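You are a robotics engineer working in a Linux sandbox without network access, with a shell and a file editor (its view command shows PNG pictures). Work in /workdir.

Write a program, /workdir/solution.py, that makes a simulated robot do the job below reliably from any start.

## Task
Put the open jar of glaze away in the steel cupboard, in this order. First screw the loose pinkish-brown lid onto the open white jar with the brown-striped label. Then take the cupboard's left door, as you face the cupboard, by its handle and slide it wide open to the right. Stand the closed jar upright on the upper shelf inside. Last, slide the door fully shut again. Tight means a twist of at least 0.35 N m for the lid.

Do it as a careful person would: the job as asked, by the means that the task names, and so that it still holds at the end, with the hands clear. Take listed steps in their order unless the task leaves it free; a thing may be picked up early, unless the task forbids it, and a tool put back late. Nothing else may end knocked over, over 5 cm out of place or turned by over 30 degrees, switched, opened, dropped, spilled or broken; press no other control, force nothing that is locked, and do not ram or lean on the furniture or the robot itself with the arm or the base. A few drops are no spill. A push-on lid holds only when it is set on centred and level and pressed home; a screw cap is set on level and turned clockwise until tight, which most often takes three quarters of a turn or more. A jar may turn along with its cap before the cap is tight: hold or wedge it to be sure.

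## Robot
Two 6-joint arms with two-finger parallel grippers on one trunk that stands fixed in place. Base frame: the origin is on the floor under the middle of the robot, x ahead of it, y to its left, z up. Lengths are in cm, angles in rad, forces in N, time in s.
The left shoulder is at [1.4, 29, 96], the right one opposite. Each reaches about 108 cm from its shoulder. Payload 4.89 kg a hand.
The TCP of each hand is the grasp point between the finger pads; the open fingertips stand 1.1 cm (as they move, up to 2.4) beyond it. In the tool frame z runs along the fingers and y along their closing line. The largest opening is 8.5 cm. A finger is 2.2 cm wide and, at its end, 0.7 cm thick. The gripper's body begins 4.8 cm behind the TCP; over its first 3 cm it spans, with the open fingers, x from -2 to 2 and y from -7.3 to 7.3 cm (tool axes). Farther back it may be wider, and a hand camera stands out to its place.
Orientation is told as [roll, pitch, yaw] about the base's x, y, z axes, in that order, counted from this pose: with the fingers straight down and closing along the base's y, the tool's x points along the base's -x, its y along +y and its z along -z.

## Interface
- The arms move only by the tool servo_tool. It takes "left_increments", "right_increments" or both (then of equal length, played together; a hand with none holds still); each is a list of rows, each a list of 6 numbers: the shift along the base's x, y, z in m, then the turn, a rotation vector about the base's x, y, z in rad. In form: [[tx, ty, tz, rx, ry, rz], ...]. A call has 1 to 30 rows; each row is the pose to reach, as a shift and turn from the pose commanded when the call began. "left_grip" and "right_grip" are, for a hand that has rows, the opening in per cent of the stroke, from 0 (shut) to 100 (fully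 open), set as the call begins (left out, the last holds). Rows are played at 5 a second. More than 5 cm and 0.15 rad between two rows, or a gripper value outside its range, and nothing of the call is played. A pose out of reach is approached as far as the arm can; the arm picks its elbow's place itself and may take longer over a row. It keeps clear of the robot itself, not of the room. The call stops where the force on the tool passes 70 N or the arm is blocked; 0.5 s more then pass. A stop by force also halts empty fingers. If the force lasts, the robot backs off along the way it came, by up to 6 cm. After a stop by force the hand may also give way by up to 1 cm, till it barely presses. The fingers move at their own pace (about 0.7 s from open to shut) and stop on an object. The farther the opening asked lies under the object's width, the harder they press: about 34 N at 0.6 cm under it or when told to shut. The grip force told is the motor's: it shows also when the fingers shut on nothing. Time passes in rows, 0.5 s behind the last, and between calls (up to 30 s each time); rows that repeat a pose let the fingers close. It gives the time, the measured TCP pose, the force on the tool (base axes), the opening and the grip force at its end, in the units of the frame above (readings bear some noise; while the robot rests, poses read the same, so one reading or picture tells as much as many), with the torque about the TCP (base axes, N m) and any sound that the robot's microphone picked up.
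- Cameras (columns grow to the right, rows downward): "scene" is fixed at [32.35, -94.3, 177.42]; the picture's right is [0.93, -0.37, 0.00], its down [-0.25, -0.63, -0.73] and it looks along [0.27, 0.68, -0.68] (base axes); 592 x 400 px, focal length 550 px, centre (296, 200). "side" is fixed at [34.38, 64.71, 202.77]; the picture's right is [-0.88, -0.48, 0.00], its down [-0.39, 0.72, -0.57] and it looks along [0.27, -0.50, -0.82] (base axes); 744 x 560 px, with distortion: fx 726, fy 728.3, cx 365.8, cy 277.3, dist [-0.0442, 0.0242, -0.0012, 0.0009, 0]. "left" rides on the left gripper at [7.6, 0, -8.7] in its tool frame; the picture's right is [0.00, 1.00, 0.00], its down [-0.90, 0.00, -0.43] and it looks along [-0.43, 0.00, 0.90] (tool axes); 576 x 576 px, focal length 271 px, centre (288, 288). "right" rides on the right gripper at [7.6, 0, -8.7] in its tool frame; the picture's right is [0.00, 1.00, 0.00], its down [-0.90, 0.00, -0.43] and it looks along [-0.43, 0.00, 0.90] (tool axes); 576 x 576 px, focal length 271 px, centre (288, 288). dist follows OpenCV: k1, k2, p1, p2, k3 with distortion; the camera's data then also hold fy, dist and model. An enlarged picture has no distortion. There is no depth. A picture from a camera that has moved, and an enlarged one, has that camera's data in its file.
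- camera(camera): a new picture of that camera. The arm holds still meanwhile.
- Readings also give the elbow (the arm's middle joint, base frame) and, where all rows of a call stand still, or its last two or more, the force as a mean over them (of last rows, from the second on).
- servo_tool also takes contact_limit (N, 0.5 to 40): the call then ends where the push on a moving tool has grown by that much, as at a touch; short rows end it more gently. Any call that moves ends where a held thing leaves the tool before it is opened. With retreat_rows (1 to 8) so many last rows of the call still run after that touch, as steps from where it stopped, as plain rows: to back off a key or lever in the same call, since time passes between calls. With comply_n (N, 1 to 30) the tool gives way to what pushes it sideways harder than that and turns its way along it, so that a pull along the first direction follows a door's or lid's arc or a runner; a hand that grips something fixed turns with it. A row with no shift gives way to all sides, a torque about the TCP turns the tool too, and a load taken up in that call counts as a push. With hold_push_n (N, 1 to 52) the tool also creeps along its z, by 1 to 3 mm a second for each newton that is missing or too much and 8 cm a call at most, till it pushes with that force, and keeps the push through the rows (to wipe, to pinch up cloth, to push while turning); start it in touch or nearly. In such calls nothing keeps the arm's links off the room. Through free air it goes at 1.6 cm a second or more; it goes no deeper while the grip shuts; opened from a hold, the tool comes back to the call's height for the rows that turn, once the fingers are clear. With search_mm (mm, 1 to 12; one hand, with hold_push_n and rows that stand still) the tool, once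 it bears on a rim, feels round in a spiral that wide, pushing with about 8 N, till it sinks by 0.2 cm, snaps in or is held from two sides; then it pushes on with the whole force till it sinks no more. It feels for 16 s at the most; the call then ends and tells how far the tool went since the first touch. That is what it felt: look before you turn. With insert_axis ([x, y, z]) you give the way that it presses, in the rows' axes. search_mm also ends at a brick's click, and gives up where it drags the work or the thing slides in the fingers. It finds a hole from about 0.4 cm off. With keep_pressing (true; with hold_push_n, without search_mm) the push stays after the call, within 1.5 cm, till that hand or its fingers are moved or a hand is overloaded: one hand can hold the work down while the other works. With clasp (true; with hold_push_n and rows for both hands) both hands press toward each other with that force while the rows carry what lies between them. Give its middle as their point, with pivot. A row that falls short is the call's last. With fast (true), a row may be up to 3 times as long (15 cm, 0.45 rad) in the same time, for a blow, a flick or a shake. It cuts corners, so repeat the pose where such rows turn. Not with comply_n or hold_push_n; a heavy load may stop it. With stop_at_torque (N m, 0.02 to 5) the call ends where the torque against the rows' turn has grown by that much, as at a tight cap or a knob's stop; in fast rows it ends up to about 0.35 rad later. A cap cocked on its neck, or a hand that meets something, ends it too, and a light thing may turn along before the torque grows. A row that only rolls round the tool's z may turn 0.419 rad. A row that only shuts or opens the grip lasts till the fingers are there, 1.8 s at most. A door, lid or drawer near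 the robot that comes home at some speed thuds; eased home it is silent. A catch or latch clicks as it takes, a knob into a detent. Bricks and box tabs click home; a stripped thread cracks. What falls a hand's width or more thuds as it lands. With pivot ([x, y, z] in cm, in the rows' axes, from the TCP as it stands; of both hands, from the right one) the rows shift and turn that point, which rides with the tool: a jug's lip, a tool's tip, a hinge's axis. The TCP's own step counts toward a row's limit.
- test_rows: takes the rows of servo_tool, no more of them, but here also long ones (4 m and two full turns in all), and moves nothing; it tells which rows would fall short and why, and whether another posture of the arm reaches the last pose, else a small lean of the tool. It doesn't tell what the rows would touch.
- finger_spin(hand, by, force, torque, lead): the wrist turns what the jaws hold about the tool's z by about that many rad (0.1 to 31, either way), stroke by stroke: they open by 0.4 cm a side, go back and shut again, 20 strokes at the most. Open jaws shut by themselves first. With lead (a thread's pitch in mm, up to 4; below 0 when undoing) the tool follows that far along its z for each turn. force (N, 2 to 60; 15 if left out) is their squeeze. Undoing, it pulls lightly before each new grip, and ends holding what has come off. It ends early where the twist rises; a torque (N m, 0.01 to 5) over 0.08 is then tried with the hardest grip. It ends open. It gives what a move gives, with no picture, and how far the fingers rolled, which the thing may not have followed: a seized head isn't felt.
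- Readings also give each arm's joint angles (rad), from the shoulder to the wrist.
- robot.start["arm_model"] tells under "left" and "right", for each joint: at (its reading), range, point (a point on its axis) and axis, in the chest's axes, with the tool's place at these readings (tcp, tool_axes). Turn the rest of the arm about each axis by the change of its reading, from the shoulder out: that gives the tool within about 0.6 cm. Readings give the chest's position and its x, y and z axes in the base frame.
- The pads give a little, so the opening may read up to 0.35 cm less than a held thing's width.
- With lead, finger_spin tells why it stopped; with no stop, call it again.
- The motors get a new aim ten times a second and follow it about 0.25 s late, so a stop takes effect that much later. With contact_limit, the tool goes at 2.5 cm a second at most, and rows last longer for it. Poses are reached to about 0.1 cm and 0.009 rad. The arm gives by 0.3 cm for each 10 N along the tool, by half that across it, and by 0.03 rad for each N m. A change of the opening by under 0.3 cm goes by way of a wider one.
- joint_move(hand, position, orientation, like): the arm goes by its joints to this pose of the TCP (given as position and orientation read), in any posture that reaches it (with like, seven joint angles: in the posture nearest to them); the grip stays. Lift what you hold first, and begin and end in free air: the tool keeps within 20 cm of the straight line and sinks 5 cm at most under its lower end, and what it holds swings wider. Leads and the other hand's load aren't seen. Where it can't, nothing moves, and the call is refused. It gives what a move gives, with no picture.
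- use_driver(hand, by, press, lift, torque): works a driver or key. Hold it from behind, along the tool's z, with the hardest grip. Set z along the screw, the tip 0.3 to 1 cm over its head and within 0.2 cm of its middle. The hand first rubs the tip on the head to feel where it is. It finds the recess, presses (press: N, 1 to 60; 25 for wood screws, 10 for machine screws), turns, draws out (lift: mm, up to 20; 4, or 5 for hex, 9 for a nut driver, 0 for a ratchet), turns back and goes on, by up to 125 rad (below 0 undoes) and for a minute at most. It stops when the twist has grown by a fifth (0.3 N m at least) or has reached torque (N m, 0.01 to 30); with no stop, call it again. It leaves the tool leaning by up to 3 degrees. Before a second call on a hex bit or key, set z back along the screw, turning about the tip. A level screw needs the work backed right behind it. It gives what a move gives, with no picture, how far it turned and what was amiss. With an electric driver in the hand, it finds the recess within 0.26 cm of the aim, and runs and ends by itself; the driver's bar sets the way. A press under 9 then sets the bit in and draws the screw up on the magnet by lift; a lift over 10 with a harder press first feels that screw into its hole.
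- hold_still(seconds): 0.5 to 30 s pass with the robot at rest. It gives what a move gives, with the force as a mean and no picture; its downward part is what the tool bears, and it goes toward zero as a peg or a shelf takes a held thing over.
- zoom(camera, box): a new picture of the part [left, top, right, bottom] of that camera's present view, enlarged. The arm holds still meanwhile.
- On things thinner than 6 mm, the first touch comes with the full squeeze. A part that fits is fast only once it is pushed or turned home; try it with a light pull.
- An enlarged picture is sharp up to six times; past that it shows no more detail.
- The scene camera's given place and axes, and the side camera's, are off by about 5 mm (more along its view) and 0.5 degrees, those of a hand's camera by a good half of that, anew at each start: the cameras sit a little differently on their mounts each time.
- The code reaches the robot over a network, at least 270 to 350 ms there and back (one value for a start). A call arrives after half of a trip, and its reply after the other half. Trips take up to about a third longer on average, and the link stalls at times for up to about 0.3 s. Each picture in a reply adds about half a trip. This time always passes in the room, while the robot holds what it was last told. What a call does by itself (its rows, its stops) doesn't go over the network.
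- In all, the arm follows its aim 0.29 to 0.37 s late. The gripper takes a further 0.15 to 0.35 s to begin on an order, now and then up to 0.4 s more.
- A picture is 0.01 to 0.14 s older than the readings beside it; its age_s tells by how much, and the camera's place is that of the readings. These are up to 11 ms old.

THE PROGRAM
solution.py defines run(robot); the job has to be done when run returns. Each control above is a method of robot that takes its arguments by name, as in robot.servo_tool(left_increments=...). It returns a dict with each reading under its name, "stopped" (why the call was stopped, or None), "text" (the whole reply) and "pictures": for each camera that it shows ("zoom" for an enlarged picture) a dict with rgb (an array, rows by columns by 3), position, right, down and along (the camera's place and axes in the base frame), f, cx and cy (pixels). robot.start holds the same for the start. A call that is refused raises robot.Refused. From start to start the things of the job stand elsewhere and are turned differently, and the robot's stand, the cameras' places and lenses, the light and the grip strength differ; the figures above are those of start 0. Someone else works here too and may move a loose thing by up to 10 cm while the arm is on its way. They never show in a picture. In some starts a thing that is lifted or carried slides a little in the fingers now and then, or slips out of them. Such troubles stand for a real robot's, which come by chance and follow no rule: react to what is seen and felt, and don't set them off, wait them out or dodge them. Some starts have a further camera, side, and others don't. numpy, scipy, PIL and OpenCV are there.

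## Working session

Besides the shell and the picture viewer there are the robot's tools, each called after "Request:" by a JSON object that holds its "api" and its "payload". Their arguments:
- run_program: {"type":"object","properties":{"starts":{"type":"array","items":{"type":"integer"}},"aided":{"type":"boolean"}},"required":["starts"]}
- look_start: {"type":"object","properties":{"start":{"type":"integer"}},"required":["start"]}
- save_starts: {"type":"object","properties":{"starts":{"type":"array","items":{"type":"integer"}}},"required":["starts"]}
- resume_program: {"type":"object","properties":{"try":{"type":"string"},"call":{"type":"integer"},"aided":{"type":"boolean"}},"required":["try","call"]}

Start 0 reads:
time: 0.0
left_position: [45.34, 13.97, 123.71]
left_orientation: [0.0, 0.0, 0.0]
left_wrist_force: [-0.3, 0.2, -0.1]
left_wrist_torque: [-0.01, 0.03, 0.03]
left_width: 8.53
left_gripper_force: 0.1
left_joint angles: [0.339, -0.038, 0.0, 1.367, 1.328, 1.571, 0.339]
left_elbow: [4.08, 41.97, 138.48]
right_position: [46.43, -31.43, 122.78]
right_orientation: [0.0, 0.0, 0.0]
right_wrist_force: [0.5, -0.5, -0.6]
right_wrist_torque: [-0.03, -0.01, 0.01]
right_width: 8.53
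right_gripper_force: 0.1
right_joint angles: [-0.07, -0.201, 0.0, 1.531, 1.33, 1.571, -0.07]
right_elbow: [-2.38, -40.97, 137.39]
chest position: [-0.01, 0.02, 96.01]
chest axes: [[1.0, 0.0, 0.0], [0.0, 1.0, 0.0], [0.0, 0.0, 1.0]]
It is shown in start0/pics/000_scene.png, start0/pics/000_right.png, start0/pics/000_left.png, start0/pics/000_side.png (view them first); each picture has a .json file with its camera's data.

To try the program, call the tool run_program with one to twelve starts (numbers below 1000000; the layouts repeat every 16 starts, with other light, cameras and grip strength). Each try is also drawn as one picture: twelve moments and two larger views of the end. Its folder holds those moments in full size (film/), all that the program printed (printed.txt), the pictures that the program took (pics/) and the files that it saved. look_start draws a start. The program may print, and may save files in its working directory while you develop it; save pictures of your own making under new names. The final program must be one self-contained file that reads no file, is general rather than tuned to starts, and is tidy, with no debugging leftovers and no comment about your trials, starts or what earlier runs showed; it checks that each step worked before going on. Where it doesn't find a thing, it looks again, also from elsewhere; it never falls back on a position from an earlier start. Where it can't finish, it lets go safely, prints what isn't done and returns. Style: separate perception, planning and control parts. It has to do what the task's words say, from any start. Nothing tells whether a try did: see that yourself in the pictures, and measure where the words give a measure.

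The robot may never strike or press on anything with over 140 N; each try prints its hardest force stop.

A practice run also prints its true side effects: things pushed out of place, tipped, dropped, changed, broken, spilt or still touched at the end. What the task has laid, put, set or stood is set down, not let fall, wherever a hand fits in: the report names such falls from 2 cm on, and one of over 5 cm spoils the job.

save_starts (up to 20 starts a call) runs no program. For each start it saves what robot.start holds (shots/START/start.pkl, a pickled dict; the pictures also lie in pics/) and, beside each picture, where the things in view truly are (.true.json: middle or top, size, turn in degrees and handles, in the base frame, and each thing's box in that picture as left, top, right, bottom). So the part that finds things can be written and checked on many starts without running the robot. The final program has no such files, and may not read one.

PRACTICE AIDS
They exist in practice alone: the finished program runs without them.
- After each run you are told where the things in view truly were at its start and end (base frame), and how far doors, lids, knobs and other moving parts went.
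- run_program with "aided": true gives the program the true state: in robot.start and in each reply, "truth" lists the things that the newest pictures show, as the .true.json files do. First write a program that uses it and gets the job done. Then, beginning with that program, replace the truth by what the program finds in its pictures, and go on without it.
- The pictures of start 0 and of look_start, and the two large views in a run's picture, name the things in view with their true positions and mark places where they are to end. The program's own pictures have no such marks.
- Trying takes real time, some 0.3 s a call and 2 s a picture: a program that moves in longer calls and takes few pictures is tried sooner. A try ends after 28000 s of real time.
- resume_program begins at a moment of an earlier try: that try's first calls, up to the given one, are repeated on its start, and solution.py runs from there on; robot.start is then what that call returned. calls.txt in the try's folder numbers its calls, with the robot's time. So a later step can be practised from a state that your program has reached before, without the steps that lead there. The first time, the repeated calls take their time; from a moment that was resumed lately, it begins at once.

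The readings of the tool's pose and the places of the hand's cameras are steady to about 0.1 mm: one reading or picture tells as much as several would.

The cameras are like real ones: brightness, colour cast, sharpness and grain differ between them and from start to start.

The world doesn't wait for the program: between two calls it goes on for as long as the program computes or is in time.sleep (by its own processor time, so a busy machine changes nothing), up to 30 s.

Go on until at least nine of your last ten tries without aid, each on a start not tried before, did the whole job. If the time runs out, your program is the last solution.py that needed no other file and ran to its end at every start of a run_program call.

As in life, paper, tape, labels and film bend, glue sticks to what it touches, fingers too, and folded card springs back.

```bash
cd /workdir; ls -laR . | head -50; for f in start0/pics/*.json; do echo $f; cat $f; echo; done; nproc; free -g; python3 -V; pip list 2>/dev/null
```

```text
.:
total 16
drwxr-xr-x  4 agent agent 4096 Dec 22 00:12 .
drwxr-xr-x 22 root  root  4096 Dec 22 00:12 ..
drwxr-xr-x  2 agent agent 4096 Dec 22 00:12 pics
drwxr-xr-x  3 agent agent 4096 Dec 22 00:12 start0

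./pics:
total 8
drwxr-xr-x 2 agent agent 4096 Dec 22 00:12 .
drwxr-xr-x 4 agent agent 4096 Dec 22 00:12 ..

./start0:
total 12
drwxr-xr-x 3 agent agent 4096 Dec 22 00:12 .
drwxr-xr-x 4 agent agent 4096 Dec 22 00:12 ..
drwxr-xr-x 2 agent agent 4096 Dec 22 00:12 pics

./start0/pics:
total 1596
drwxr-xr-x 2 agent agent   4096 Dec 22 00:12 .
drwxr-xr-x 3 agent agent   4096 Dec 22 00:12 ..
-rw-r--r-- 1 agent agent    194 Jan  1  1970 000_left.json
-rw-r--r-- 1 agent agent 385306 Jan  1  1970 000_left.png
-rw-r--r-- 1 agent agent    194 Jan  1  1970 000_right.json
-rw-r--r-- 1 agent agent 404955 Jan  1  1970 000_right.png
-rw-r--r-- 1 agent agent    196 Jan  1  1970 000_scene.json
-rw-r--r-- 1 agent agent 310753 Jan  1  1970 000_scene.png
-rw-r--r-- 1 agent agent    275 Jan  1  1970 000_side.json
-rw-r--r-- 1 agent agent 503008 Jan  1  1970 000_side.png
start0/pics/000_left.json
{"position": [37.71, 13.94, 132.37], "right": [0.0002, 1.0, -0.0006], "down": [0.9025, 0.0001, 0.4307], "along": [0.4307, -0.0006, -0.9025], "f": 271.2, "cx": 288.0, "cy": 288.0, "age_s": 0.038}
start0/pics/000_right.json
{"position": [38.71, -31.47, 131.4], "right": [-0.0002, 1.0, -0.0004], "down": [0.9026, 0.0004, 0.4305], "along": [0.4305, -0.0003, -0.9026], "f": 271.2, "cx": 288.0, "cy": 288.0, "age_s": 0.02}
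start0/pics/000_scene.json
{"position": [32.35, -94.3, 177.42], "right": [0.9279, -0.3729, 0.0], "down": [-0.2542, -0.6325, -0.7317], "along": [0.2728, 0.6789, -0.6817], "f": 549.5, "cx": 296.0, "cy": 200.0, "age_s": 0.023}
start0/pics/000_side.json
{"position": [34.38, 64.71, 202.77], "right": [-0.8794, -0.4762, 0.0], "down": [-0.3909, 0.7218, -0.5711], "along": [0.272, -0.5022, -0.8208], "f": 726.0, "cx": 365.8, "cy": 277.3, "fy": 728.3, "dist": [-0.0442, 0.0242, -0.0012, 0.0009, 0], "model": "radial", "age_s": 0.021}
2
               total        used        free      shared  buff/cache   available
Mem:               3           0           3           0           0           3
Swap:              0           0           0
Python 3.13.15
```

View /workdir/start0/pics/000_scene.png

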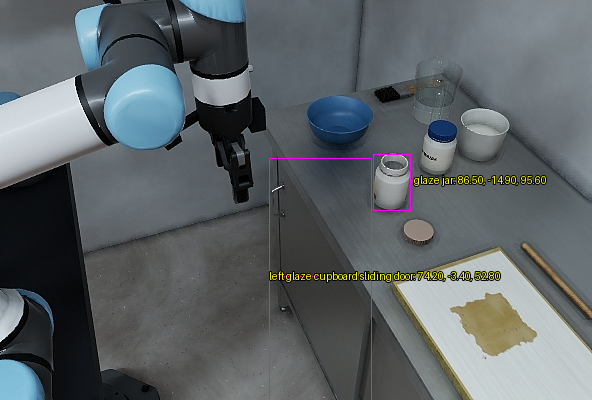

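View /workdir/start0/pics/000_side.png

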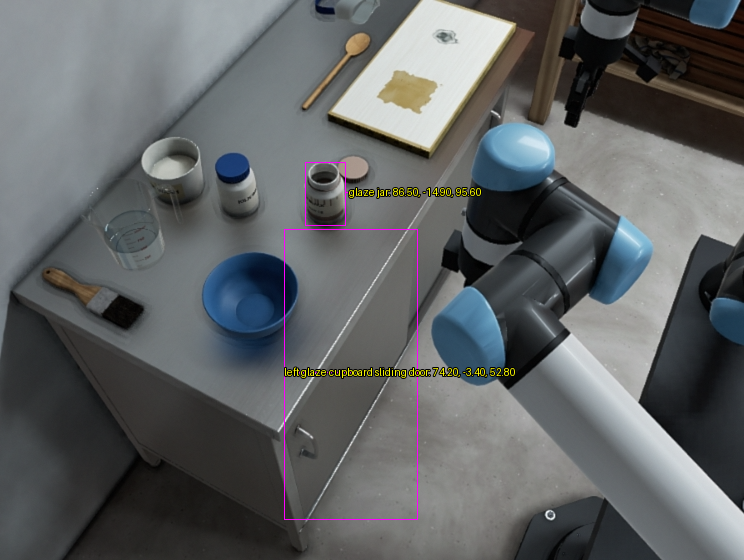

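View /workdir/start0/pics/000_left.png

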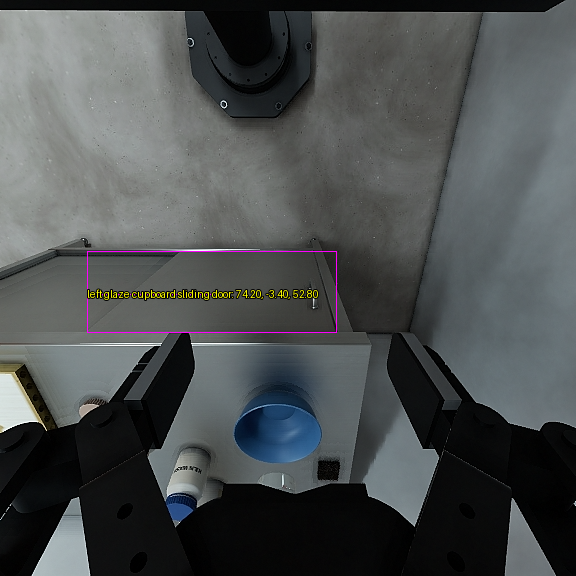

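View /workdir/start0/pics/000_right.png

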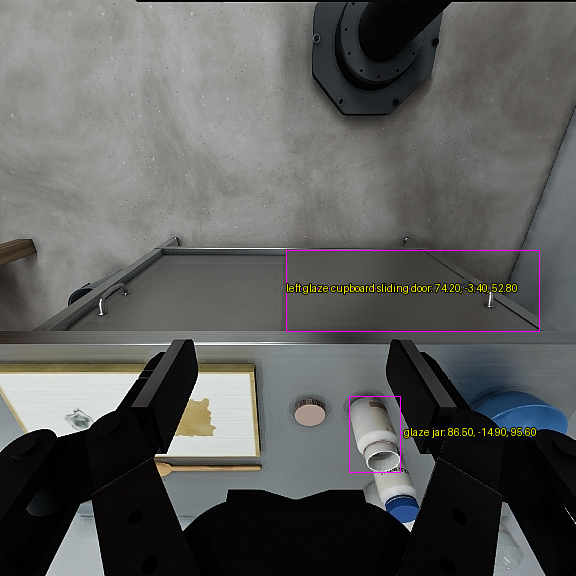

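Request:
{"api": "save_starts", "payload": {"starts": [0,1,2,3,4,5,6,7,8,9,10,11,12,13,14,15]}}

```text
shots/0: start.pkl, pics/000_scene.true.json, pics/000_right.true.json, pics/000_left.true.json, pics/000_side.true.json
shots/1: start.pkl, pics/000_scene.true.json, pics/000_right.true.json, pics/000_left.true.json, pics/000_side.true.json
shots/2: start.pkl, pics/000_scene.true.json, pics/000_right.true.json, pics/000_left.true.json, pics/000_side.true.json
shots/3: start.pkl, pics/000_scene.true.json, pics/000_right.true.json, pics/000_left.true.json, pics/000_side.true.json
shots/4: start.pkl, pics/000_scene.true.json, pics/000_right.true.json, pics/000_left.true.json, pics/000_side.true.json
shots/5: start.pkl, pics/000_scene.true.json, pics/000_right.true.json, pics/000_left.true.json, pics/000_side.true.json
shots/6: start.pkl, pics/000_scene.true.json, pics/000_right.true.json, pics/000_left.true.json, pics/000_side.true.json
shots/7: start.pkl, pics/000_scene.true.json, pics/000_right.true.json, pics/000_left.true.json, pics/000_side.true.json
shots/8: start.pkl, pics/000_scene.true.json, pics/000_right.true.json, pics/000_left.true.json, pics/000_side.true.json
shots/9: start.pkl, pics/000_scene.true.json, pics/000_right.true.json, pics/000_left.true.json, pics/000_side.true.json
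shots/10: start.pkl, pics/000_scene.true.json, pics/000_right.true.json, pics/000_left.true.json, pics/000_side.true.json
shots/11: start.pkl, pics/000_scene.true.json, pics/000_right.true.json, pics/000_left.true.json, pics/000_side.true.json
shots/12: start.pkl, pics/000_scene.true.json, pics/000_right.true.json, pics/000_left.true.json, pics/000_side.true.json
shots/13: start.pkl, pics/000_scene.true.json, pics/000_right.true.json, pics/000_left.true.json, pics/000_side.true.json
shots/14: start.pkl, pics/000_scene.true.json, pics/000_right.true.json, pics/000_left.true.json, pics/000_side.true.json
shots/15: start.pkl, pics/000_scene.true.json, pics/000_right.true.json, pics/000_left.true.json, pics/000_side.true.json
```

```bash
cd /workdir; ls -R shots/0; for f in shots/0/pics/*.true.json; do echo $f; cat $f; echo; done; python3 -c "
import pickle, numpy as np
s=pickle.load(open('shots/0/start.pkl','rb'))
def show(d,ind=0):
    for k,v in d.items():
        if isinstance(v,dict):
            print(' '*ind+str(k)+':'); show(v,ind+2)
        elif isinstance(v,np.ndarray) and v.size>20: print(' '*ind+str(k),v.shape,v.dtype)
        else: print(' '*ind+str(k),repr(v))
show(s)
import scipy,cv2,PIL
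print(np.__version__,scipy.__version__,cv2.__version__,PIL.__version__)
"; python3 -c "import matplotlib; print(matplotlib.__version__)"
```

```text
shots/0:
pics
start.pkl

shots/0/pics:
000_left.json
000_left.png
000_left.true.json
000_right.json
000_right.png
000_right.true.json
000_scene.json
000_scene.png
000_scene.true.json
000_side.json
000_side.png
000_side.true.json
shots/0/pics/000_left.true.json
{"time_s": 0.0, "things": [{"name": "glaze jar", "centre": [86.5, -14.9, 95.6], "size": [7.6, 7.6, 11.3], "yaw": 158.0, "tilt": 0, "foot_top_z": [90.0, 101.3]}, {"name": "left glaze cupboard sliding door", "centre": [74.2, -3.4, 52.8], "handles": [[69.4, 21.0, 63.0]], "moves": "slides", "axis": [0.0, -1.0, 0.0], "now": 0.0, "shut_open": [0.0, 44.0], "box": [87, 251, 336, 332]}]}
shots/0/pics/000_right.true.json
{"time_s": 0.0, "things": [{"name": "glaze jar", "centre": [86.5, -14.9, 95.6], "size": [7.6, 7.6, 11.3], "yaw": 158.0, "tilt": 0, "foot_top_z": [90.0, 101.3], "box": [349, 396, 400, 472]}, {"name": "left glaze cupboard sliding door", "centre": [74.2, -3.4, 52.8], "handles": [[69.4, 21.0, 63.0]], "moves": "slides", "axis": [0.0, -1.0, 0.0], "now": 0.0, "shut_open": [0.0, 44.0], "box": [286, 250, 539, 331]}]}
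shots/0/pics/000_scene.true.json
{"time_s": 0.0, "things": [{"name": "glaze jar", "centre": [86.5, -14.9, 95.6], "size": [7.6, 7.6, 11.3], "yaw": 158.0, "tilt": 0, "foot_top_z": [90.0, 101.3], "box": [373, 154, 410, 210]}, {"name": "left glaze cupboard sliding door", "centre": [74.2, -3.4, 52.8], "handles": [[69.4, 21.0, 63.0]], "moves": "slides", "axis": [0.0, -1.0, 0.0], "now": 0.0, "shut_open": [0.0, 44.0], "box": [269, 158, 371, 400]}]}
shots/0/pics/000_side.true.json
{"time_s": 0.0, "things": [{"name": "glaze jar", "centre": [86.5, -14.9, 95.6], "size": [7.6, 7.6, 11.3], "yaw": 158.0, "tilt": 0, "foot_top_z": [90.0, 101.3], "box": [305, 162, 345, 225]}, {"name": "left glaze cupboard sliding door", "centre": [74.2, -3.4, 52.8], "handles": [[69.4, 21.0, 63.0]], "moves": "slides", "axis": [0.0, -1.0, 0.0], "now": 0.0, "shut_open": [0.0, 44.0], "box": [284, 229, 417, 519]}]}
stopped None
text 'time: 0.0\nleft_position: [45.34, 13.97, 123.71]\nleft_orientation: [0.0, 0.0, 0.0]\nleft_wrist_force: [-0.3, 0.2, -0.1]\nleft_wrist_torque: [-0.01, 0.03, 0.03]\nleft_width: 8.53\nleft_gripper_force: 0.1\nleft_joint angles: [0.339, -0.038, 0.0, 1.367, 1.328, 1.571, 0.339]\nleft_elbow: [4.08, 41.97, 138.48]\nright_position: [46.43, -31.43, 122.78]\nright_orientation: [0.0, 0.0, 0.0]\nright_wrist_force: [0.5, -0.5, -0.6]\nright_wrist_torque: [-0.03, -0.01, 0.01]\nright_width: 8.53\nright_gripper_force: 0.1\nright_joint angles: [-0.07, -0.201, 0.0, 1.531, 1.33, 1.571, -0.07]\nright_elbow: [-2.38, -40.97, 137.39]\nchest position: [-0.01, 0.02, 96.01]\nchest axes: [[1.0, 0.0, 0.0], [0.0, 1.0, 0.0], [0.0, 0.0, 1.0]]'
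time 0.0
left_position [45.34, 13.97, 123.71]
left_orientation [0.0, 0.0, 0.0]
left_wrist_force [-0.3, 0.2, -0.1]
left_wrist_torque [-0.01, 0.03, 0.03]
left_width 8.53
left_gripper_force 0.1
left_joint angles [0.339, -0.038, 0.0, 1.367, 1.328, 1.571, 0.339]
left_elbow [4.08, 41.97, 138.48]
right_position [46.43, -31.43, 122.78]
right_orientation [0.0, 0.0, 0.0]
right_wrist_force [0.5, -0.5, -0.6]
right_wrist_torque [-0.03, -0.01, 0.01]
right_width 8.53
right_gripper_force 0.1
right_joint angles [-0.07, -0.201, 0.0, 1.531, 1.33, 1.571, -0.07]
right_elbow [-2.38, -40.97, 137.39]
chest position [-0.01, 0.02, 96.01]
chest axes [[1.0, 0.0, 0.0], [0.0, 1.0, 0.0], [0.0, 0.0, 1.0]]
pictures:
  scene:
    position array([ 32.35, -94.3 , 177.42])
    right array([ 0.9279, -0.3729,  0.    ])
    down array([-0.2542, -0.6325, -0.7317])
    along array([ 0.2728,  0.6789, -0.6817])
    f 549.5
    cx 296.0
    cy 200.0
    age_s 0.023
    rgb (400, 592, 3) uint8
  right:
    position array([ 38.71, -31.47, 131.4 ])
    right array([-2.e-04,  1.e+00, -4.e-04])
    down array([9.026e-01, 4.000e-04, 4.305e-01])
    along array([ 4.305e-01, -3.000e-04, -9.026e-01])
    f 271.2
    cx 288.0
    cy 288.0
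    age_s 0.02
    rgb (576, 576, 3) uint8
  left:
    position array([ 37.71,  13.94, 132.37])
    right array([ 2.e-04,  1.e+00, -6.e-04])
    down array([9.025e-01, 1.000e-04, 4.307e-01])
    along array([ 4.307e-01, -6.000e-04, -9.025e-01])
    f 271.2
    cx 288.0
    cy 288.0
    age_s 0.038
    rgb (576, 576, 3) uint8
  side:
    position array([ 34.38,  64.71, 202.77])
    right array([-0.8794, -0.4762,  0.    ])
    down array([-0.3909,  0.7218, -0.5711])
    along array([ 0.272 , -0.5022, -0.8208])
    f 726.0
    cx 365.8
    cy 277.3
    fy 728.3
    dist array([-0.0442,  0.0242, -0.0012,  0.0009,  0.    ])
    model 'radial'
    age_s 0.021
    rgb (560, 744, 3) uint8
arm_model:
  left:
    at [0.3379, -0.03875, 0.0, 1.36624, 1.32732, 1.5708, 0.3379]
    range [[-2.96706, 2.96706], [-1.65806, 1.95477], [0.0, 0.0], [0.03491, 2.86234], [-1.15192, 4.76475], [-2.96706, 2.96706], [-3.05433, 3.05433]]
    point [[6.0, 42.0, 0.0], [1.42, 28.98, 0.0], [1.42, 28.98, 0.0], [4.21, 41.89, 42.47], [40.1, 29.27, 51.92], [35.89, 17.29, 51.92], [45.33, 13.97, 41.92]]
    axis [[0.0, 0.0, -1.0], [0.3316, 0.9434, 0.0], [0.0, 0.0, 0.0], [0.3316, 0.9434, 0.0], [-0.3316, -0.9434, 0.0], [0.9434, -0.3316, 0.0], [0.0, 0.0001, 1.0]]
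    slides [False, False, False, False, False, False, False]
    tcp [45.33, 13.97, 27.71]
    tool_axes [[-1.0, 0.0, 0.0], [0.0, 1.0, -0.0001], [0.0, -0.0001, -1.0]]
  right:
    at [-0.07069, -0.20141, 0.0, 1.53153, 1.33029, 1.5708, -0.07069]
    range [[-2.96706, 2.96706], [-1.65806, 1.95477], [0.0, 0.0], [0.03491, 2.86234], [-1.15192, 4.76475], [-2.96706, 2.96706], [-3.05433, 3.05433]]
    point [[6.0, -42.0, 0.0], [6.97, -28.23, 0.0], [6.97, -28.23, 0.0], [-2.43, -40.7, 41.64], [35.54, -43.39, 50.98], [36.44, -30.72, 50.98], [46.42, -31.43, 40.99]]
    axis [[0.0, 0.0, 1.0], [0.0705, 0.9975, 0.0], [0.0, 0.0, 0.0], [0.0705, 0.9975, 0.0], [-0.0705, -0.9975, 0.0], [-0.9975, 0.0705, -0.0001], [0.0001, 0.0, -1.0]]
    slides [False, False, False, False, False, False, False]
    tcp [46.42, -31.43, 26.78]
    tool_axes [[-1.0, 0.0, -0.0001], [0.0, 1.0, 0.0], [0.0001, 0.0, -1.0]]
2.3.5 1.16.1 4.12.0 12.3.0Traceback (most recent call last):
  File "<string>", line 1, in <module>
    import matplotlib; print(matplotlib.__version__)
    ^^^^^^^^^^^^^^^^^
ModuleNotFoundError: No module named 'matplotlib'
```

```bash
cd /workdir; mkdir -p view; python3 -c "
import pickle, json, numpy as np, cv2, glob
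for i in range(16):
    s=pickle.load(open(f'shots/{i}/start.pkl','rb'))
    th={}
    for f in glob.glob(f'shots/{i}/pics/*.true.json'):
        for t in json.load(open(f))['things']: th[t['name']]=t
    print(i, s['left_position'], s['right_position'], s['chest position'], s['chest axes'][0], list(s['pictures']), s['pictures']['scene']['position'], s['pictures']['scene']['f'],s['pictures']['scene']['rgb'].shape)
    for t in th.values():
        t.pop('box',None); print('    ',t)
ims=[]
for i in range(16):
    s=pickle.load(open(f'shots/{i}/start.pkl','rb'))
    im=cv2.resize(s['pictures']['scene']['rgb'][...,::-1],(592,400)).copy()
    cv2.putText(im,str(i),(10,30),0,1,(0,255,255),2)
    ims.append(im)
for k in range(2):
    cv2.imwrite(f'view/scene{k}.png',np.vstack([np.hstack(ims[k*8+j*3:min(k*8+j*3+3,k*8+8)]+([np.zeros_like(ims[0])] if j==2 else [])) for j in range(3)]))
"
```

```text
0 [45.34, 13.97, 123.71] [46.43, -31.43, 122.78] [-0.01, 0.02, 96.01] [1.0, 0.0, 0.0] ['scene', 'right', 'left', 'side'] [ 32.35 -94.3  177.42] 549.5 (400, 592, 3)
     {'name': 'glaze jar', 'centre': [86.5, -14.9, 95.6], 'size': [7.6, 7.6, 11.3], 'yaw': 158.0, 'tilt': 0, 'foot_top_z': [90.0, 101.3]}
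     {'name': 'left glaze cupboard sliding door', 'centre': [74.2, -3.4, 52.8], 'handles': [[69.4, 21.0, 63.0]], 'moves': 'slides', 'axis': [0.0, -1.0, 0.0], 'now': 0.0, 'shut_open': [0.0, 44.0]}
1 [46.52, 9.34, 115.84] [54.75, -32.06, 120.72] [0.0, 0.02, 95.99] [1.0, -0.0004, 0.0] ['scene', 'right', 'left', 'side'] [ 46.36  43.27 173.62] 387.8 (400, 592, 3)
     {'name': 'glaze jar', 'centre': [84.9, -26.4, 95.6], 'size': [7.6, 7.6, 11.3], 'yaw': -5.0, 'tilt': 0, 'foot_top_z': [90.0, 101.3]}
     {'name': 'left glaze cupboard sliding door', 'centre': [84.2, -8.4, 52.8], 'handles': [[79.4, 16.0, 63.0]], 'moves': 'slides', 'axis': [0.0, -1.0, 0.0], 'now': 0.0, 'shut_open': [0.0, 44.0]}
2 [14.1, 78.69, 114.54] [38.81, 0.35, 119.81] [-0.0, -0.02, 96.0] [1.0, 0.0002, 0.0] ['scene', 'right', 'left', 'side'] [ 97.53 -52.37 210.  ] 549.5 (400, 592, 3)
     {'name': 'glaze jar', 'centre': [63.7, 88.6, 95.6], 'size': [7.6, 7.6, 11.3], 'yaw': 62.0, 'tilt': 0, 'foot_top_z': [90.0, 101.3]}
     {'name': 'left glaze cupboard sliding door', 'centre': [47.8, 78.3, 52.8], 'handles': [[27.1, 92.2, 63.0]], 'moves': 'slides', 'axis': [0.71, -0.71, 0.0], 'now': 0.0, 'shut_open': [0.0, 44.0]}
     {'name': 'rinsing bowl', 'centre': [45.2, 97.6, 93.6], 'size': [17.0, 16.6, 7.1], 'yaw': -135.0, 'tilt': 0, 'foot_top_z': [90.0, 97.1]}
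3 [38.34, 6.11, 120.54] [56.0, -42.16, 116.94] [0.0, -0.0, 96.01] [1.0, 0.0, 0.0] ['scene', 'right', 'left', 'side'] [ -14.44 -110.3   190.4 ] 549.5 (400, 592, 3)
     {'name': 'glaze jar', 'centre': [99.0, -26.6, 95.6], 'size': [7.6, 7.6, 11.3], 'yaw': 102.0, 'tilt': 0, 'foot_top_z': [90.0, 101.3]}
     {'name': 'left glaze cupboard sliding door', 'centre': [84.2, -13.4, 52.8], 'handles': [[79.4, 11.0, 63.0]], 'moves': 'slides', 'axis': [0.0, -1.0, 0.0], 'now': 0.0, 'shut_open': [0.0, 44.0]}
4 [46.9, 6.98, 115.53] [48.33, -28.38, 124.66] [0.01, -0.0, 96.0] [1.0, -0.0004, 0.0] ['scene', 'right', 'left', 'side'] [ -13.58 -162.35  197.76] 549.5 (400, 592, 3)
     {'name': 'glaze jar', 'centre': [80.6, -18.3, 95.6], 'size': [7.6, 7.6, 11.3], 'yaw': 40.0, 'tilt': 0, 'foot_top_z': [90.0, 101.3]}
     {'name': 'left glaze cupboard sliding door', 'centre': [79.2, -8.4, 52.8], 'handles': [[74.4, 16.0, 63.0]], 'moves': 'slides', 'axis': [0.0, -1.0, 0.0], 'now': 0.0, 'shut_open': [0.0, 44.0]}
5 [45.95, 11.85, 116.93] [49.89, -25.56, 121.77] [0.01, 0.01, 96.01] [1.0, -0.0004, 0.0] ['scene', 'right', 'left', 'side'] [ 12.1  -85.23 168.28] 549.5 (400, 592, 3)
     {'name': 'glaze jar', 'centre': [74.0, -16.0, 95.6], 'size': [7.6, 7.6, 11.3], 'yaw': -13.0, 'tilt': 0, 'foot_top_z': [90.0, 101.3]}
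     {'name': 'left glaze cupboard sliding door', 'centre': [74.2, -3.4, 52.8], 'handles': [[69.4, 21.0, 63.0]], 'moves': 'slides', 'axis': [0.0, -1.0, 0.0], 'now': 0.0, 'shut_open': [0.0, 44.0]}
6 [44.73, 15.76, 124.44] [45.96, -32.1, 115.69] [0.0, 0.02, 95.99] [1.0, 0.0, 0.0] ['scene', 'right', 'left', 'side'] [  -3.56 -119.12  186.58] 549.5 (400, 592, 3)
     {'name': 'glaze jar', 'centre': [78.0, -8.1, 95.6], 'size': [7.6, 7.6, 11.3], 'yaw': -3.0, 'tilt': 0, 'foot_top_z': [90.0, 101.3]}
     {'name': 'left glaze cupboard sliding door', 'centre': [74.2, -8.4, 52.8], 'handles': [[69.4, 16.0, 63.0]], 'moves': 'slides', 'axis': [0.0, -1.0, 0.0], 'now': 0.0, 'shut_open': [0.0, 44.0]}
7 [38.8, 0.75, 124.23] [45.42, -32.84, 123.78] [-0.0, -0.0, 95.99] [1.0, 0.0, 0.0] ['scene', 'right', 'left', 'side'] [ -9.53 -73.23 168.9 ] 549.5 (400, 592, 3)
     {'name': 'glaze jar', 'centre': [82.9, -25.8, 95.6], 'size': [7.6, 7.6, 11.3], 'yaw': -99.0, 'tilt': 0, 'foot_top_z': [90.0, 101.3]}
     {'name': 'left glaze cupboard sliding door', 'centre': [59.2, -8.4, 52.8], 'handles': [[54.4, 16.0, 63.0]], 'moves': 'slides', 'axis': [0.0, -1.0, 0.0], 'now': 0.0, 'shut_open': [0.0, 44.0]}
     {'name': 'lid', 'centre': [72.0, -32.0, 90.7], 'size': [6.5, 6.4, 1.5], 'yaw': -180.0, 'tilt': 0, 'foot_top_z': [90.0, 91.5]}
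8 [46.33, 10.06, 120.78] [48.12, -28.8, 115.15] [0.01, 0.0, 95.99] [1.0, 0.0, 0.0] ['scene', 'right', 'left', 'side'] [ 50.81  64.08 150.04] 401.0 (400, 592, 3)
     {'name': 'glaze jar', 'centre': [85.6, -17.9, 95.6], 'size': [7.6, 7.6, 11.3], 'yaw': -3.0, 'tilt': 0, 'foot_top_z': [90.0, 101.3]}
     {'name': 'left glaze cupboard sliding door', 'centre': [79.2, -8.4, 52.8], 'handles': [[74.4, 16.0, 63.0]], 'moves': 'slides', 'axis': [0.0, -1.0, 0.0], 'now': 0.0, 'shut_open': [0.0, 44.0]}
9 [45.33, 13.98, 119.59] [45.44, -32.81, 121.22] [-0.01, -0.01, 96.0] [1.0, 0.0, 0.0] ['scene', 'right', 'left', 'side'] [  27.62 -112.12  162.27] 549.5 (400, 592, 3)
     {'name': 'glaze jar', 'centre': [85.0, -13.3, 95.6], 'size': [7.6, 7.6, 11.3], 'yaw': -164.0, 'tilt': 0, 'foot_top_z': [90.0, 101.3]}
     {'name': 'left glaze cupboard sliding door', 'centre': [74.2, -8.4, 52.8], 'handles': [[69.4, 16.0, 63.0]], 'moves': 'slides', 'axis': [0.0, -1.0, 0.0], 'now': 0.0, 'shut_open': [0.0, 44.0]}
10 [37.73, 8.93, 125.07] [51.26, -34.77, 121.04] [0.0, -0.0, 96.01] [1.0, 0.0, 0.0] ['scene', 'right', 'left', 'side'] [  14.74 -133.6   192.23] 549.5 (400, 592, 3)
     {'name': 'glaze jar', 'centre': [78.0, -14.6, 95.6], 'size': [7.6, 7.6, 11.3], 'yaw': 21.0, 'tilt': 0, 'foot_top_z': [90.0, 101.3]}
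     {'name': 'left glaze cupboard sliding door', 'centre': [74.2, -8.4, 52.8], 'handles': [[69.4, 16.0, 63.0]], 'moves': 'slides', 'axis': [0.0, -1.0, 0.0], 'now': 0.0, 'shut_open': [0.0, 44.0]}
11 [46.57, 8.94, 116.56] [43.91, -34.83, 115.29] [0.01, -0.0, 95.99] [1.0, 0.0, 0.0] ['scene', 'right', 'left', 'side'] [  20.4  -100.37  167.74] 549.5 (400, 592, 3)
     {'name': 'glaze jar', 'centre': [65.1, -29.4, 95.6], 'size': [7.6, 7.6, 11.3], 'yaw': 49.0, 'tilt': 0, 'foot_top_z': [90.0, 101.3]}
     {'name': 'left glaze cupboard sliding door', 'centre': [64.2, -3.4, 52.8], 'handles': [[59.4, 21.0, 63.0]], 'moves': 'slides', 'axis': [0.0, -1.0, 0.0], 'now': 0.0, 'shut_open': [0.0, 44.0]}
     {'name': 'rinsing bowl', 'centre': [76.0, 12.0, 93.6], 'size': [17.0, 16.6, 7.1], 'yaw': -180.0, 'tilt': 0, 'foot_top_z': [90.0, 97.1]}
     {'name': 'lid', 'centre': [77.0, -27.0, 90.7], 'size': [6.5, 6.4, 1.5], 'yaw': -180.0, 'tilt': 0, 'foot_top_z': [90.0, 91.5]}
12 [54.15, 14.51, 116.86] [47.63, -29.54, 115.51] [0.0, -0.01, 96.0] [1.0, 0.0, 0.0] ['scene', 'right', 'left', 'side'] [ -50.73 -194.46  231.63] 549.5 (400, 592, 3)
     {'name': 'glaze jar', 'centre': [89.1, -5.1, 95.6], 'size': [7.6, 7.6, 11.3], 'yaw': 88.0, 'tilt': 0, 'foot_top_z': [90.0, 101.3]}
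     {'name': 'left glaze cupboard sliding door', 'centre': [59.2, -8.4, 52.8], 'handles': [[54.4, 16.0, 63.0]], 'moves': 'slides', 'axis': [0.0, -1.0, 0.0], 'now': 0.0, 'shut_open': [0.0, 44.0]}
     {'name': 'rinsing bowl', 'centre': [71.0, 7.0, 93.6], 'size': [17.0, 16.6, 7.1], 'yaw': -180.0, 'tilt': 0, 'foot_top_z': [90.0, 97.1]}
     {'name': 'lid', 'centre': [72.0, -32.0, 90.7], 'size': [6.5, 6.4, 1.5], 'yaw': -180.0, 'tilt': 0, 'foot_top_z': [90.0, 91.5]}
13 [37.27, 10.72, 124.81] [43.97, -34.77, 124.84] [-0.0, -0.0, 96.0] [1.0, 0.0, 0.0] ['scene', 'right', 'left', 'side'] [  21.5  -106.14  164.13] 549.5 (400, 592, 3)
     {'name': 'glaze jar', 'centre': [78.0, -24.6, 95.6], 'size': [7.6, 7.6, 11.3], 'yaw': 167.0, 'tilt': 0, 'foot_top_z': [90.0, 101.3]}
     {'name': 'left glaze cupboard sliding door', 'centre': [79.2, -3.4, 52.8], 'handles': [[74.4, 21.0, 63.0]], 'moves': 'slides', 'axis': [0.0, -1.0, 0.0], 'now': 0.0, 'shut_open': [0.0, 44.0]}
14 [46.97, 6.5, 114.67] [52.59, -40.25, 117.19] [0.01, 0.01, 95.98] [1.0, 0.0, 0.0] ['scene', 'right', 'left', 'side'] [ -38.4  -152.62  198.53] 549.5 (400, 592, 3)
     {'name': 'glaze jar', 'centre': [85.8, -19.3, 95.6], 'size': [7.6, 7.6, 11.3], 'yaw': -96.0, 'tilt': 0, 'foot_top_z': [90.0, 101.3]}
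     {'name': 'left glaze cupboard sliding door', 'centre': [64.2, -13.4, 52.8], 'handles': [[59.4, 11.0, 63.0]], 'moves': 'slides', 'axis': [0.0, -1.0, 0.0], 'now': 0.0, 'shut_open': [0.0, 44.0]}
     {'name': 'lid', 'centre': [77.0, -37.0, 90.7], 'size': [6.5, 6.4, 1.5], 'yaw': -180.0, 'tilt': 0, 'foot_top_z': [90.0, 91.5]}
     {'name': 'rinsing bowl', 'centre': [76.0, 2.0, 93.6], 'size': [17.0, 16.6, 7.1], 'yaw': -180.0, 'tilt': 0, 'foot_top_z': [90.0, 97.1]}
15 [38.42, 5.47, 120.59] [44.09, -34.61, 123.96] [-0.01, -0.0, 96.0] [1.0, 0.0, 0.0] ['scene', 'right', 'left', 'side'] [  33.57 -109.93  177.57] 549.5 (400, 592, 3)
     {'name': 'glaze jar', 'centre': [80.4, -12.8, 95.6], 'size': [7.6, 7.6, 11.3], 'yaw': -87.0, 'tilt': 0, 'foot_top_z': [90.0, 101.3]}
     {'name': 'left glaze cupboard sliding door', 'centre': [79.2, -13.4, 52.8], 'handles': [[74.4, 11.0, 63.0]], 'moves': 'slides', 'axis': [0.0, -1.0, 0.0], 'now': 0.0, 'shut_open': [0.0, 44.0]}
```

View /workdir/view/scene0.png

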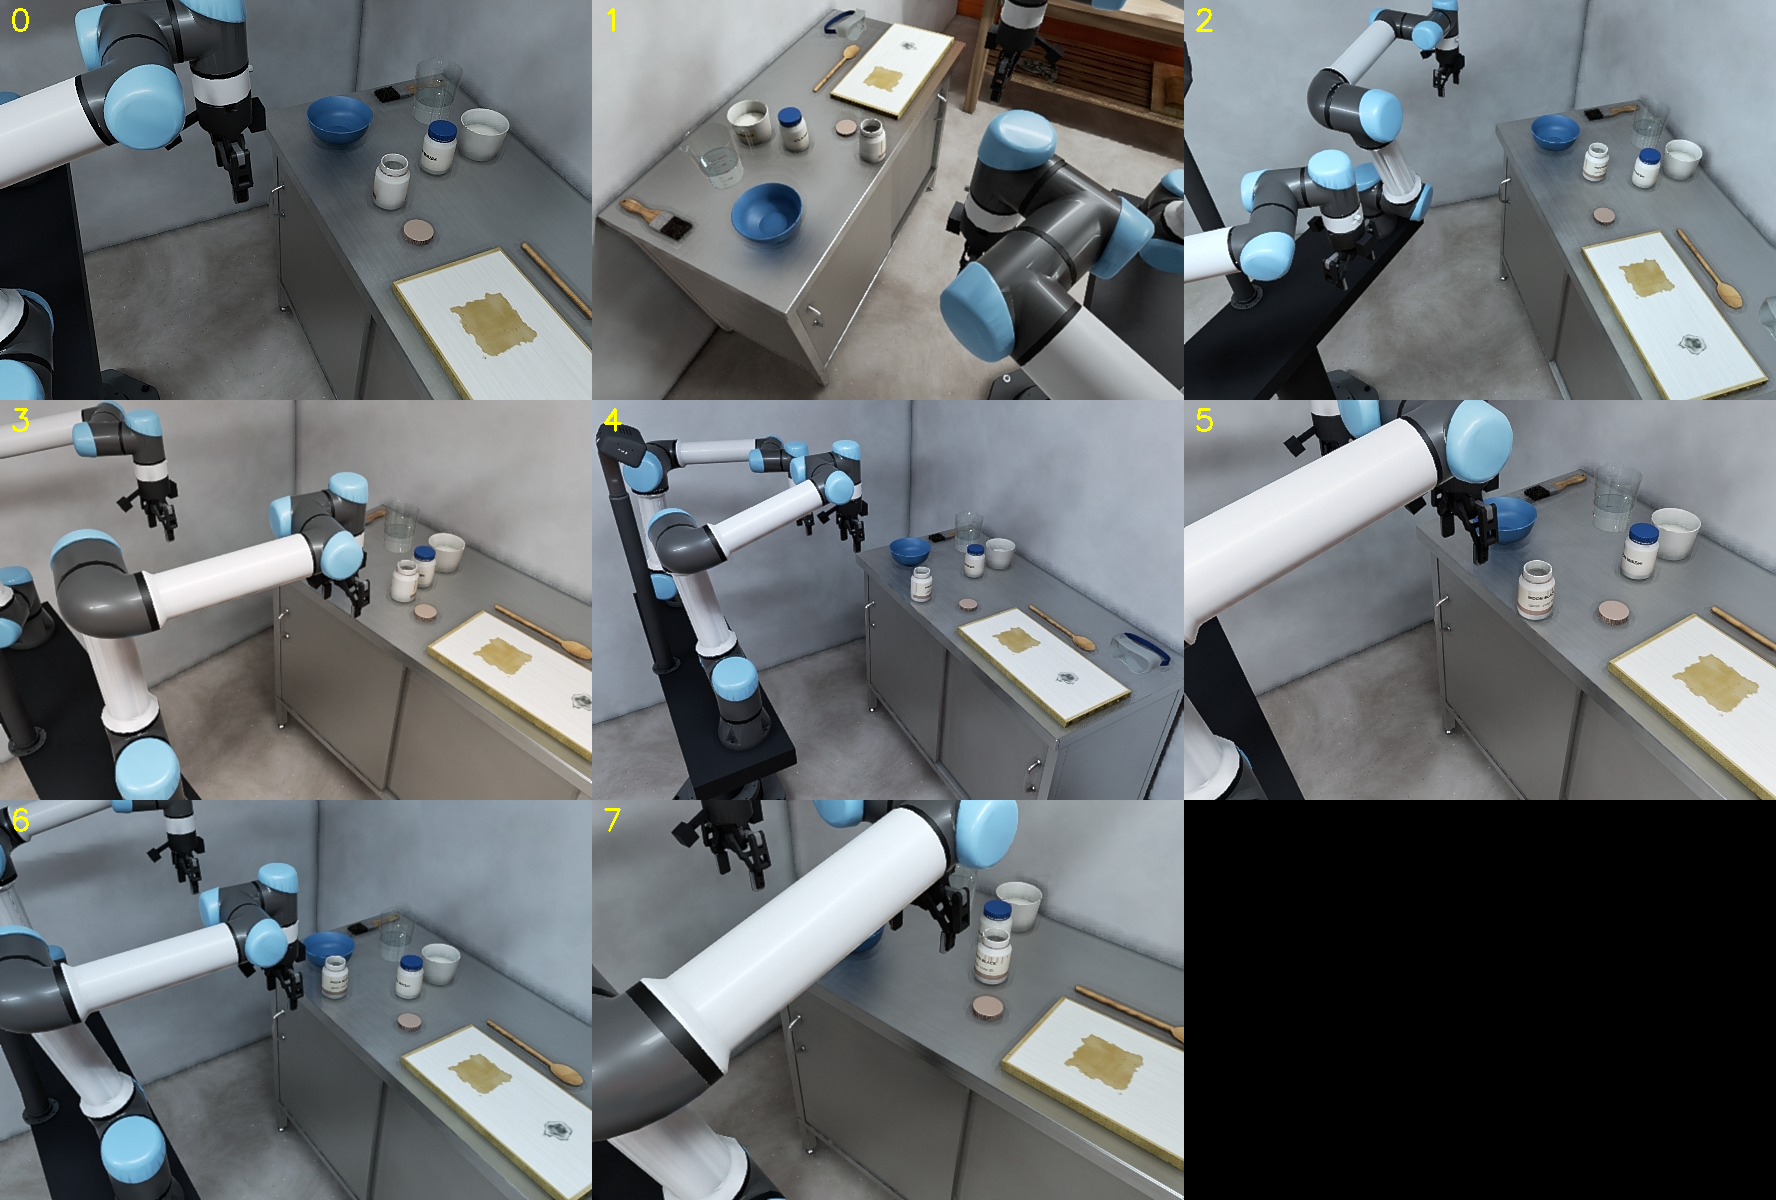

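View /workdir/view/scene1.png

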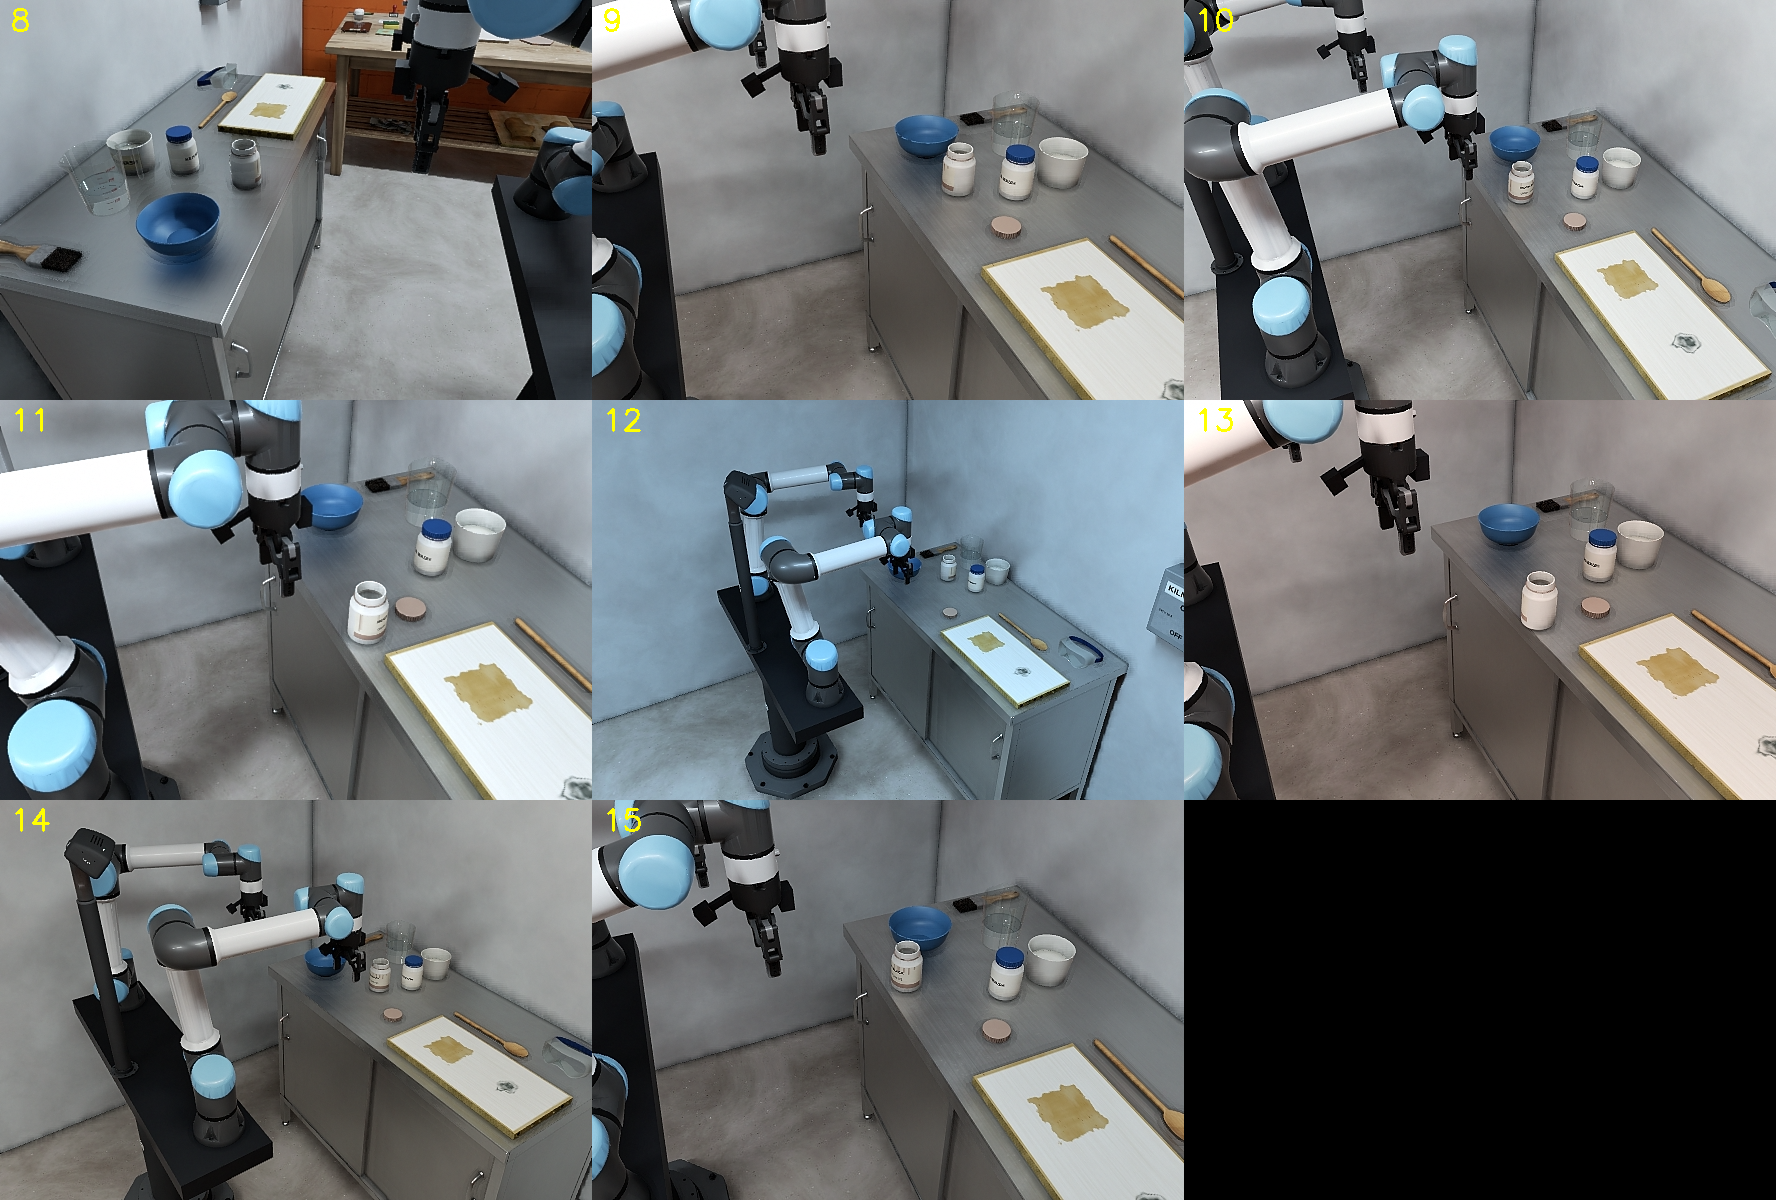

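```bash
cd /workdir; python3 -c "
import pickle, json, numpy as np, cv2, glob
for cam in ['left','right','side']:
    ims=[]
    for i in range(16):
        s=pickle.load(open(f'shots/{i}/start.pkl','rb'))
        p=s['pictures'][cam]
        if cam=='side': print(i,p['position'],p['rgb'].shape,p['f'],p.get('dist'), s['left_orientation'],s['right_orientation'],s['left_joint angles'],s['right_joint angles'])
        im=cv2.resize(p['rgb'][...,::-1],(480,480) if cam!='side' else (480,360),interpolation=cv2.INTER_AREA).copy()
        cv2.putText(im,str(i),(10,40),0,1,(0,255,255),2)
        ims.append(im)
    cv2.imwrite(f'view/{cam}.png',np.vstack([np.hstack(ims[j*4:j*4+4]) for j in range(4)]))
"
```

```text
0 [ 34.38  64.71 202.77] (560, 744, 3) 726.0 [-0.0442  0.0242 -0.0012  0.0009  0.    ] [0.0, 0.0, 0.0] [0.0, 0.0, 0.0] [0.339, -0.038, 0.0, 1.367, 1.328, 1.571, 0.339] [-0.07, -0.201, 0.0, 1.531, 1.33, 1.571, -0.07]
1 [  21.28 -124.93  197.68] (560, 744, 3) 728.0 [-0.0442  0.0242 -0.0012  0.0009  0.    ] [0.0, 0.0, 0.0] [0.0, 0.0, 0.0] [0.419, 0.026, 0.0, 1.504, 1.531, 1.571, 0.417] [-0.072, -0.017, 0.0, 1.424, 1.407, 1.571, -0.072]
2 [ 17.45  69.   211.3 ] (560, 744, 3) 728.0 [-0.0442  0.0242 -0.0012  0.0009  0.    ] [0.0, 0.0, 0.0] [0.0, 0.0, 0.0] [-1.717, -0.337, 0.0, 1.84, 1.504, 1.571, -1.717] [0.66, 0.072, 0.0, 1.356, 1.428, 1.571, 0.658]
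3 [ 65.54  55.79 168.29] (560, 744, 3) 576.7 [-0.0442  0.0242 -0.0012  0.0009  0.    ] [0.0, 0.0, 0.0] [0.0, 0.0, 0.0] [0.557, -0.054, 0.0, 1.464, 1.41, 1.571, 0.557] [-0.274, -0.023, 0.0, 1.525, 1.503, 1.571, -0.274]
4 [  25.63 -113.27  208.9 ] (560, 744, 3) 728.0 [-0.0442  0.0242 -0.0012  0.0009  0.    ] [0.0, 0.0, 0.0] [0.0, 0.0, 0.0] [0.456, 0.07, 0.0, 1.468, 1.538, 1.571, 0.456] [0.005, -0.126, 0.0, 1.419, 1.295, 1.571, 0.005]
5 [ 41.79  27.22 186.95] (560, 744, 3) 728.0 [-0.0442  0.0242 -0.0012  0.0009  0.    ] [0.0, 0.0, -0.001] [0.0, 0.0, 0.0] [0.375, -0.021, 0.0, 1.524, 1.503, 1.571, 0.375] [0.07, -0.082, 0.0, 1.457, 1.375, 1.571, 0.07]
6 [ 51.05  53.58 164.77] (560, 744, 3) 606.4 [-0.0442  0.0242 -0.0012  0.0009  0.    ] [0.0, 0.0, 0.0] [0.0, 0.0, 0.0] [0.305, -0.072, 0.0, 1.377, 1.307, 1.571, 0.305] [-0.089, -0.243, 0.0, 1.745, 1.504, 1.571, -0.089]
7 [ -24.83 -143.27  218.64] (560, 744, 3) 728.0 [-0.0442  0.0242 -0.0012  0.0009  0.    ] [0.0, 0.0, 0.0] [0.0, 0.0, 0.0] [0.642, 0.073, 0.0, 1.239, 1.311, 1.571, 0.642] [-0.11, -0.227, 0.0, 1.525, 1.299, 1.571, -0.11]
8 [ -31.03 -147.4   197.22] (560, 744, 3) 728.0 [-0.0442  0.0242 -0.0012  0.0009  0.    ] [0.0, 0.0, 0.0] [0.0, 0.0, 0.0] [0.407, 0.024, 0.0, 1.381, 1.405, 1.571, 0.407] [-0.003, -0.168, 0.0, 1.702, 1.532, 1.571, -0.003]
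9 [  -8.07 -160.25  207.37] (560, 744, 3) 728.0 [-0.0442  0.0242 -0.0012  0.0009  0.    ] [0.0, 0.0, 0.0] [0.0, 0.0, 0.0] [0.339, -0.058, 0.0, 1.492, 1.435, 1.571, 0.339] [-0.108, -0.241, 0.0, 1.602, 1.361, 1.571, -0.108]
10 [ 24.51  51.89 155.17] (560, 744, 3) 527.7 [-0.0442  0.0242 -0.0012  0.0009  0.    ] [0.0, 0.0, 0.0] [0.0, 0.0, 0.0] [0.51, -0.089, 0.0, 1.377, 1.288, 1.571, 0.51] [-0.138, -0.112, 0.0, 1.503, 1.391, 1.571, -0.138]
11 [ -22.7  -156.88  197.97] (560, 744, 3) 728.0 [-0.0442  0.0242 -0.0012  0.0009  0.    ] [0.0, 0.0, 0.0] [0.0, 0.0, 0.0] [0.424, 0.035, 0.0, 1.478, 1.511, 1.571, 0.424] [-0.168, -0.309, 0.0, 1.803, 1.494, 1.571, -0.168]
12 [  29.96 -189.08  202.74] (560, 744, 3) 728.0 [-0.0442  0.0242 -0.0012  0.0009  0.    ] [0.0, 0.0, 0.0] [0.0, 0.0, 0.0] [0.274, 0.11, 0.0, 1.389, 1.499, 1.571, 0.274] [-0.023, -0.185, 0.0, 1.707, 1.522, 1.571, -0.023]
13 [ 43.53  45.28 180.09] (560, 744, 3) 530.2 [-0.0442  0.0242 -0.0012  0.0009  0.    ] [0.0, 0.0, 0.0] [0.0, 0.0, 0.0] [0.476, -0.131, 0.0, 1.419, 1.29, 1.571, 0.476] [-0.166, -0.264, 0.0, 1.522, 1.26, 1.571, -0.166]
14 [ 37.29  53.27 156.52] (560, 744, 3) 494.2 [-0.0442  0.0242 -0.0012  0.0009  0.    ] [0.0, 0.0, 0.0] [0.0, 0.0, 0.0] [0.464, 0.079, 0.0, 1.48, 1.559, 1.571, 0.464] [-0.255, -0.105, 0.0, 1.595, 1.491, 1.571, -0.255]
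15 [ 25.8   55.67 202.39] (560, 744, 3) 728.0 [-0.0442  0.0242 -0.0012  0.0009  0.    ] [0.0, 0.0, 0.0] [0.0, 0.0, 0.0] [0.567, -0.04, 0.0, 1.449, 1.408, 1.571, 0.567] [-0.162, -0.267, 0.0, 1.548, 1.283, 1.571, -0.161]
```

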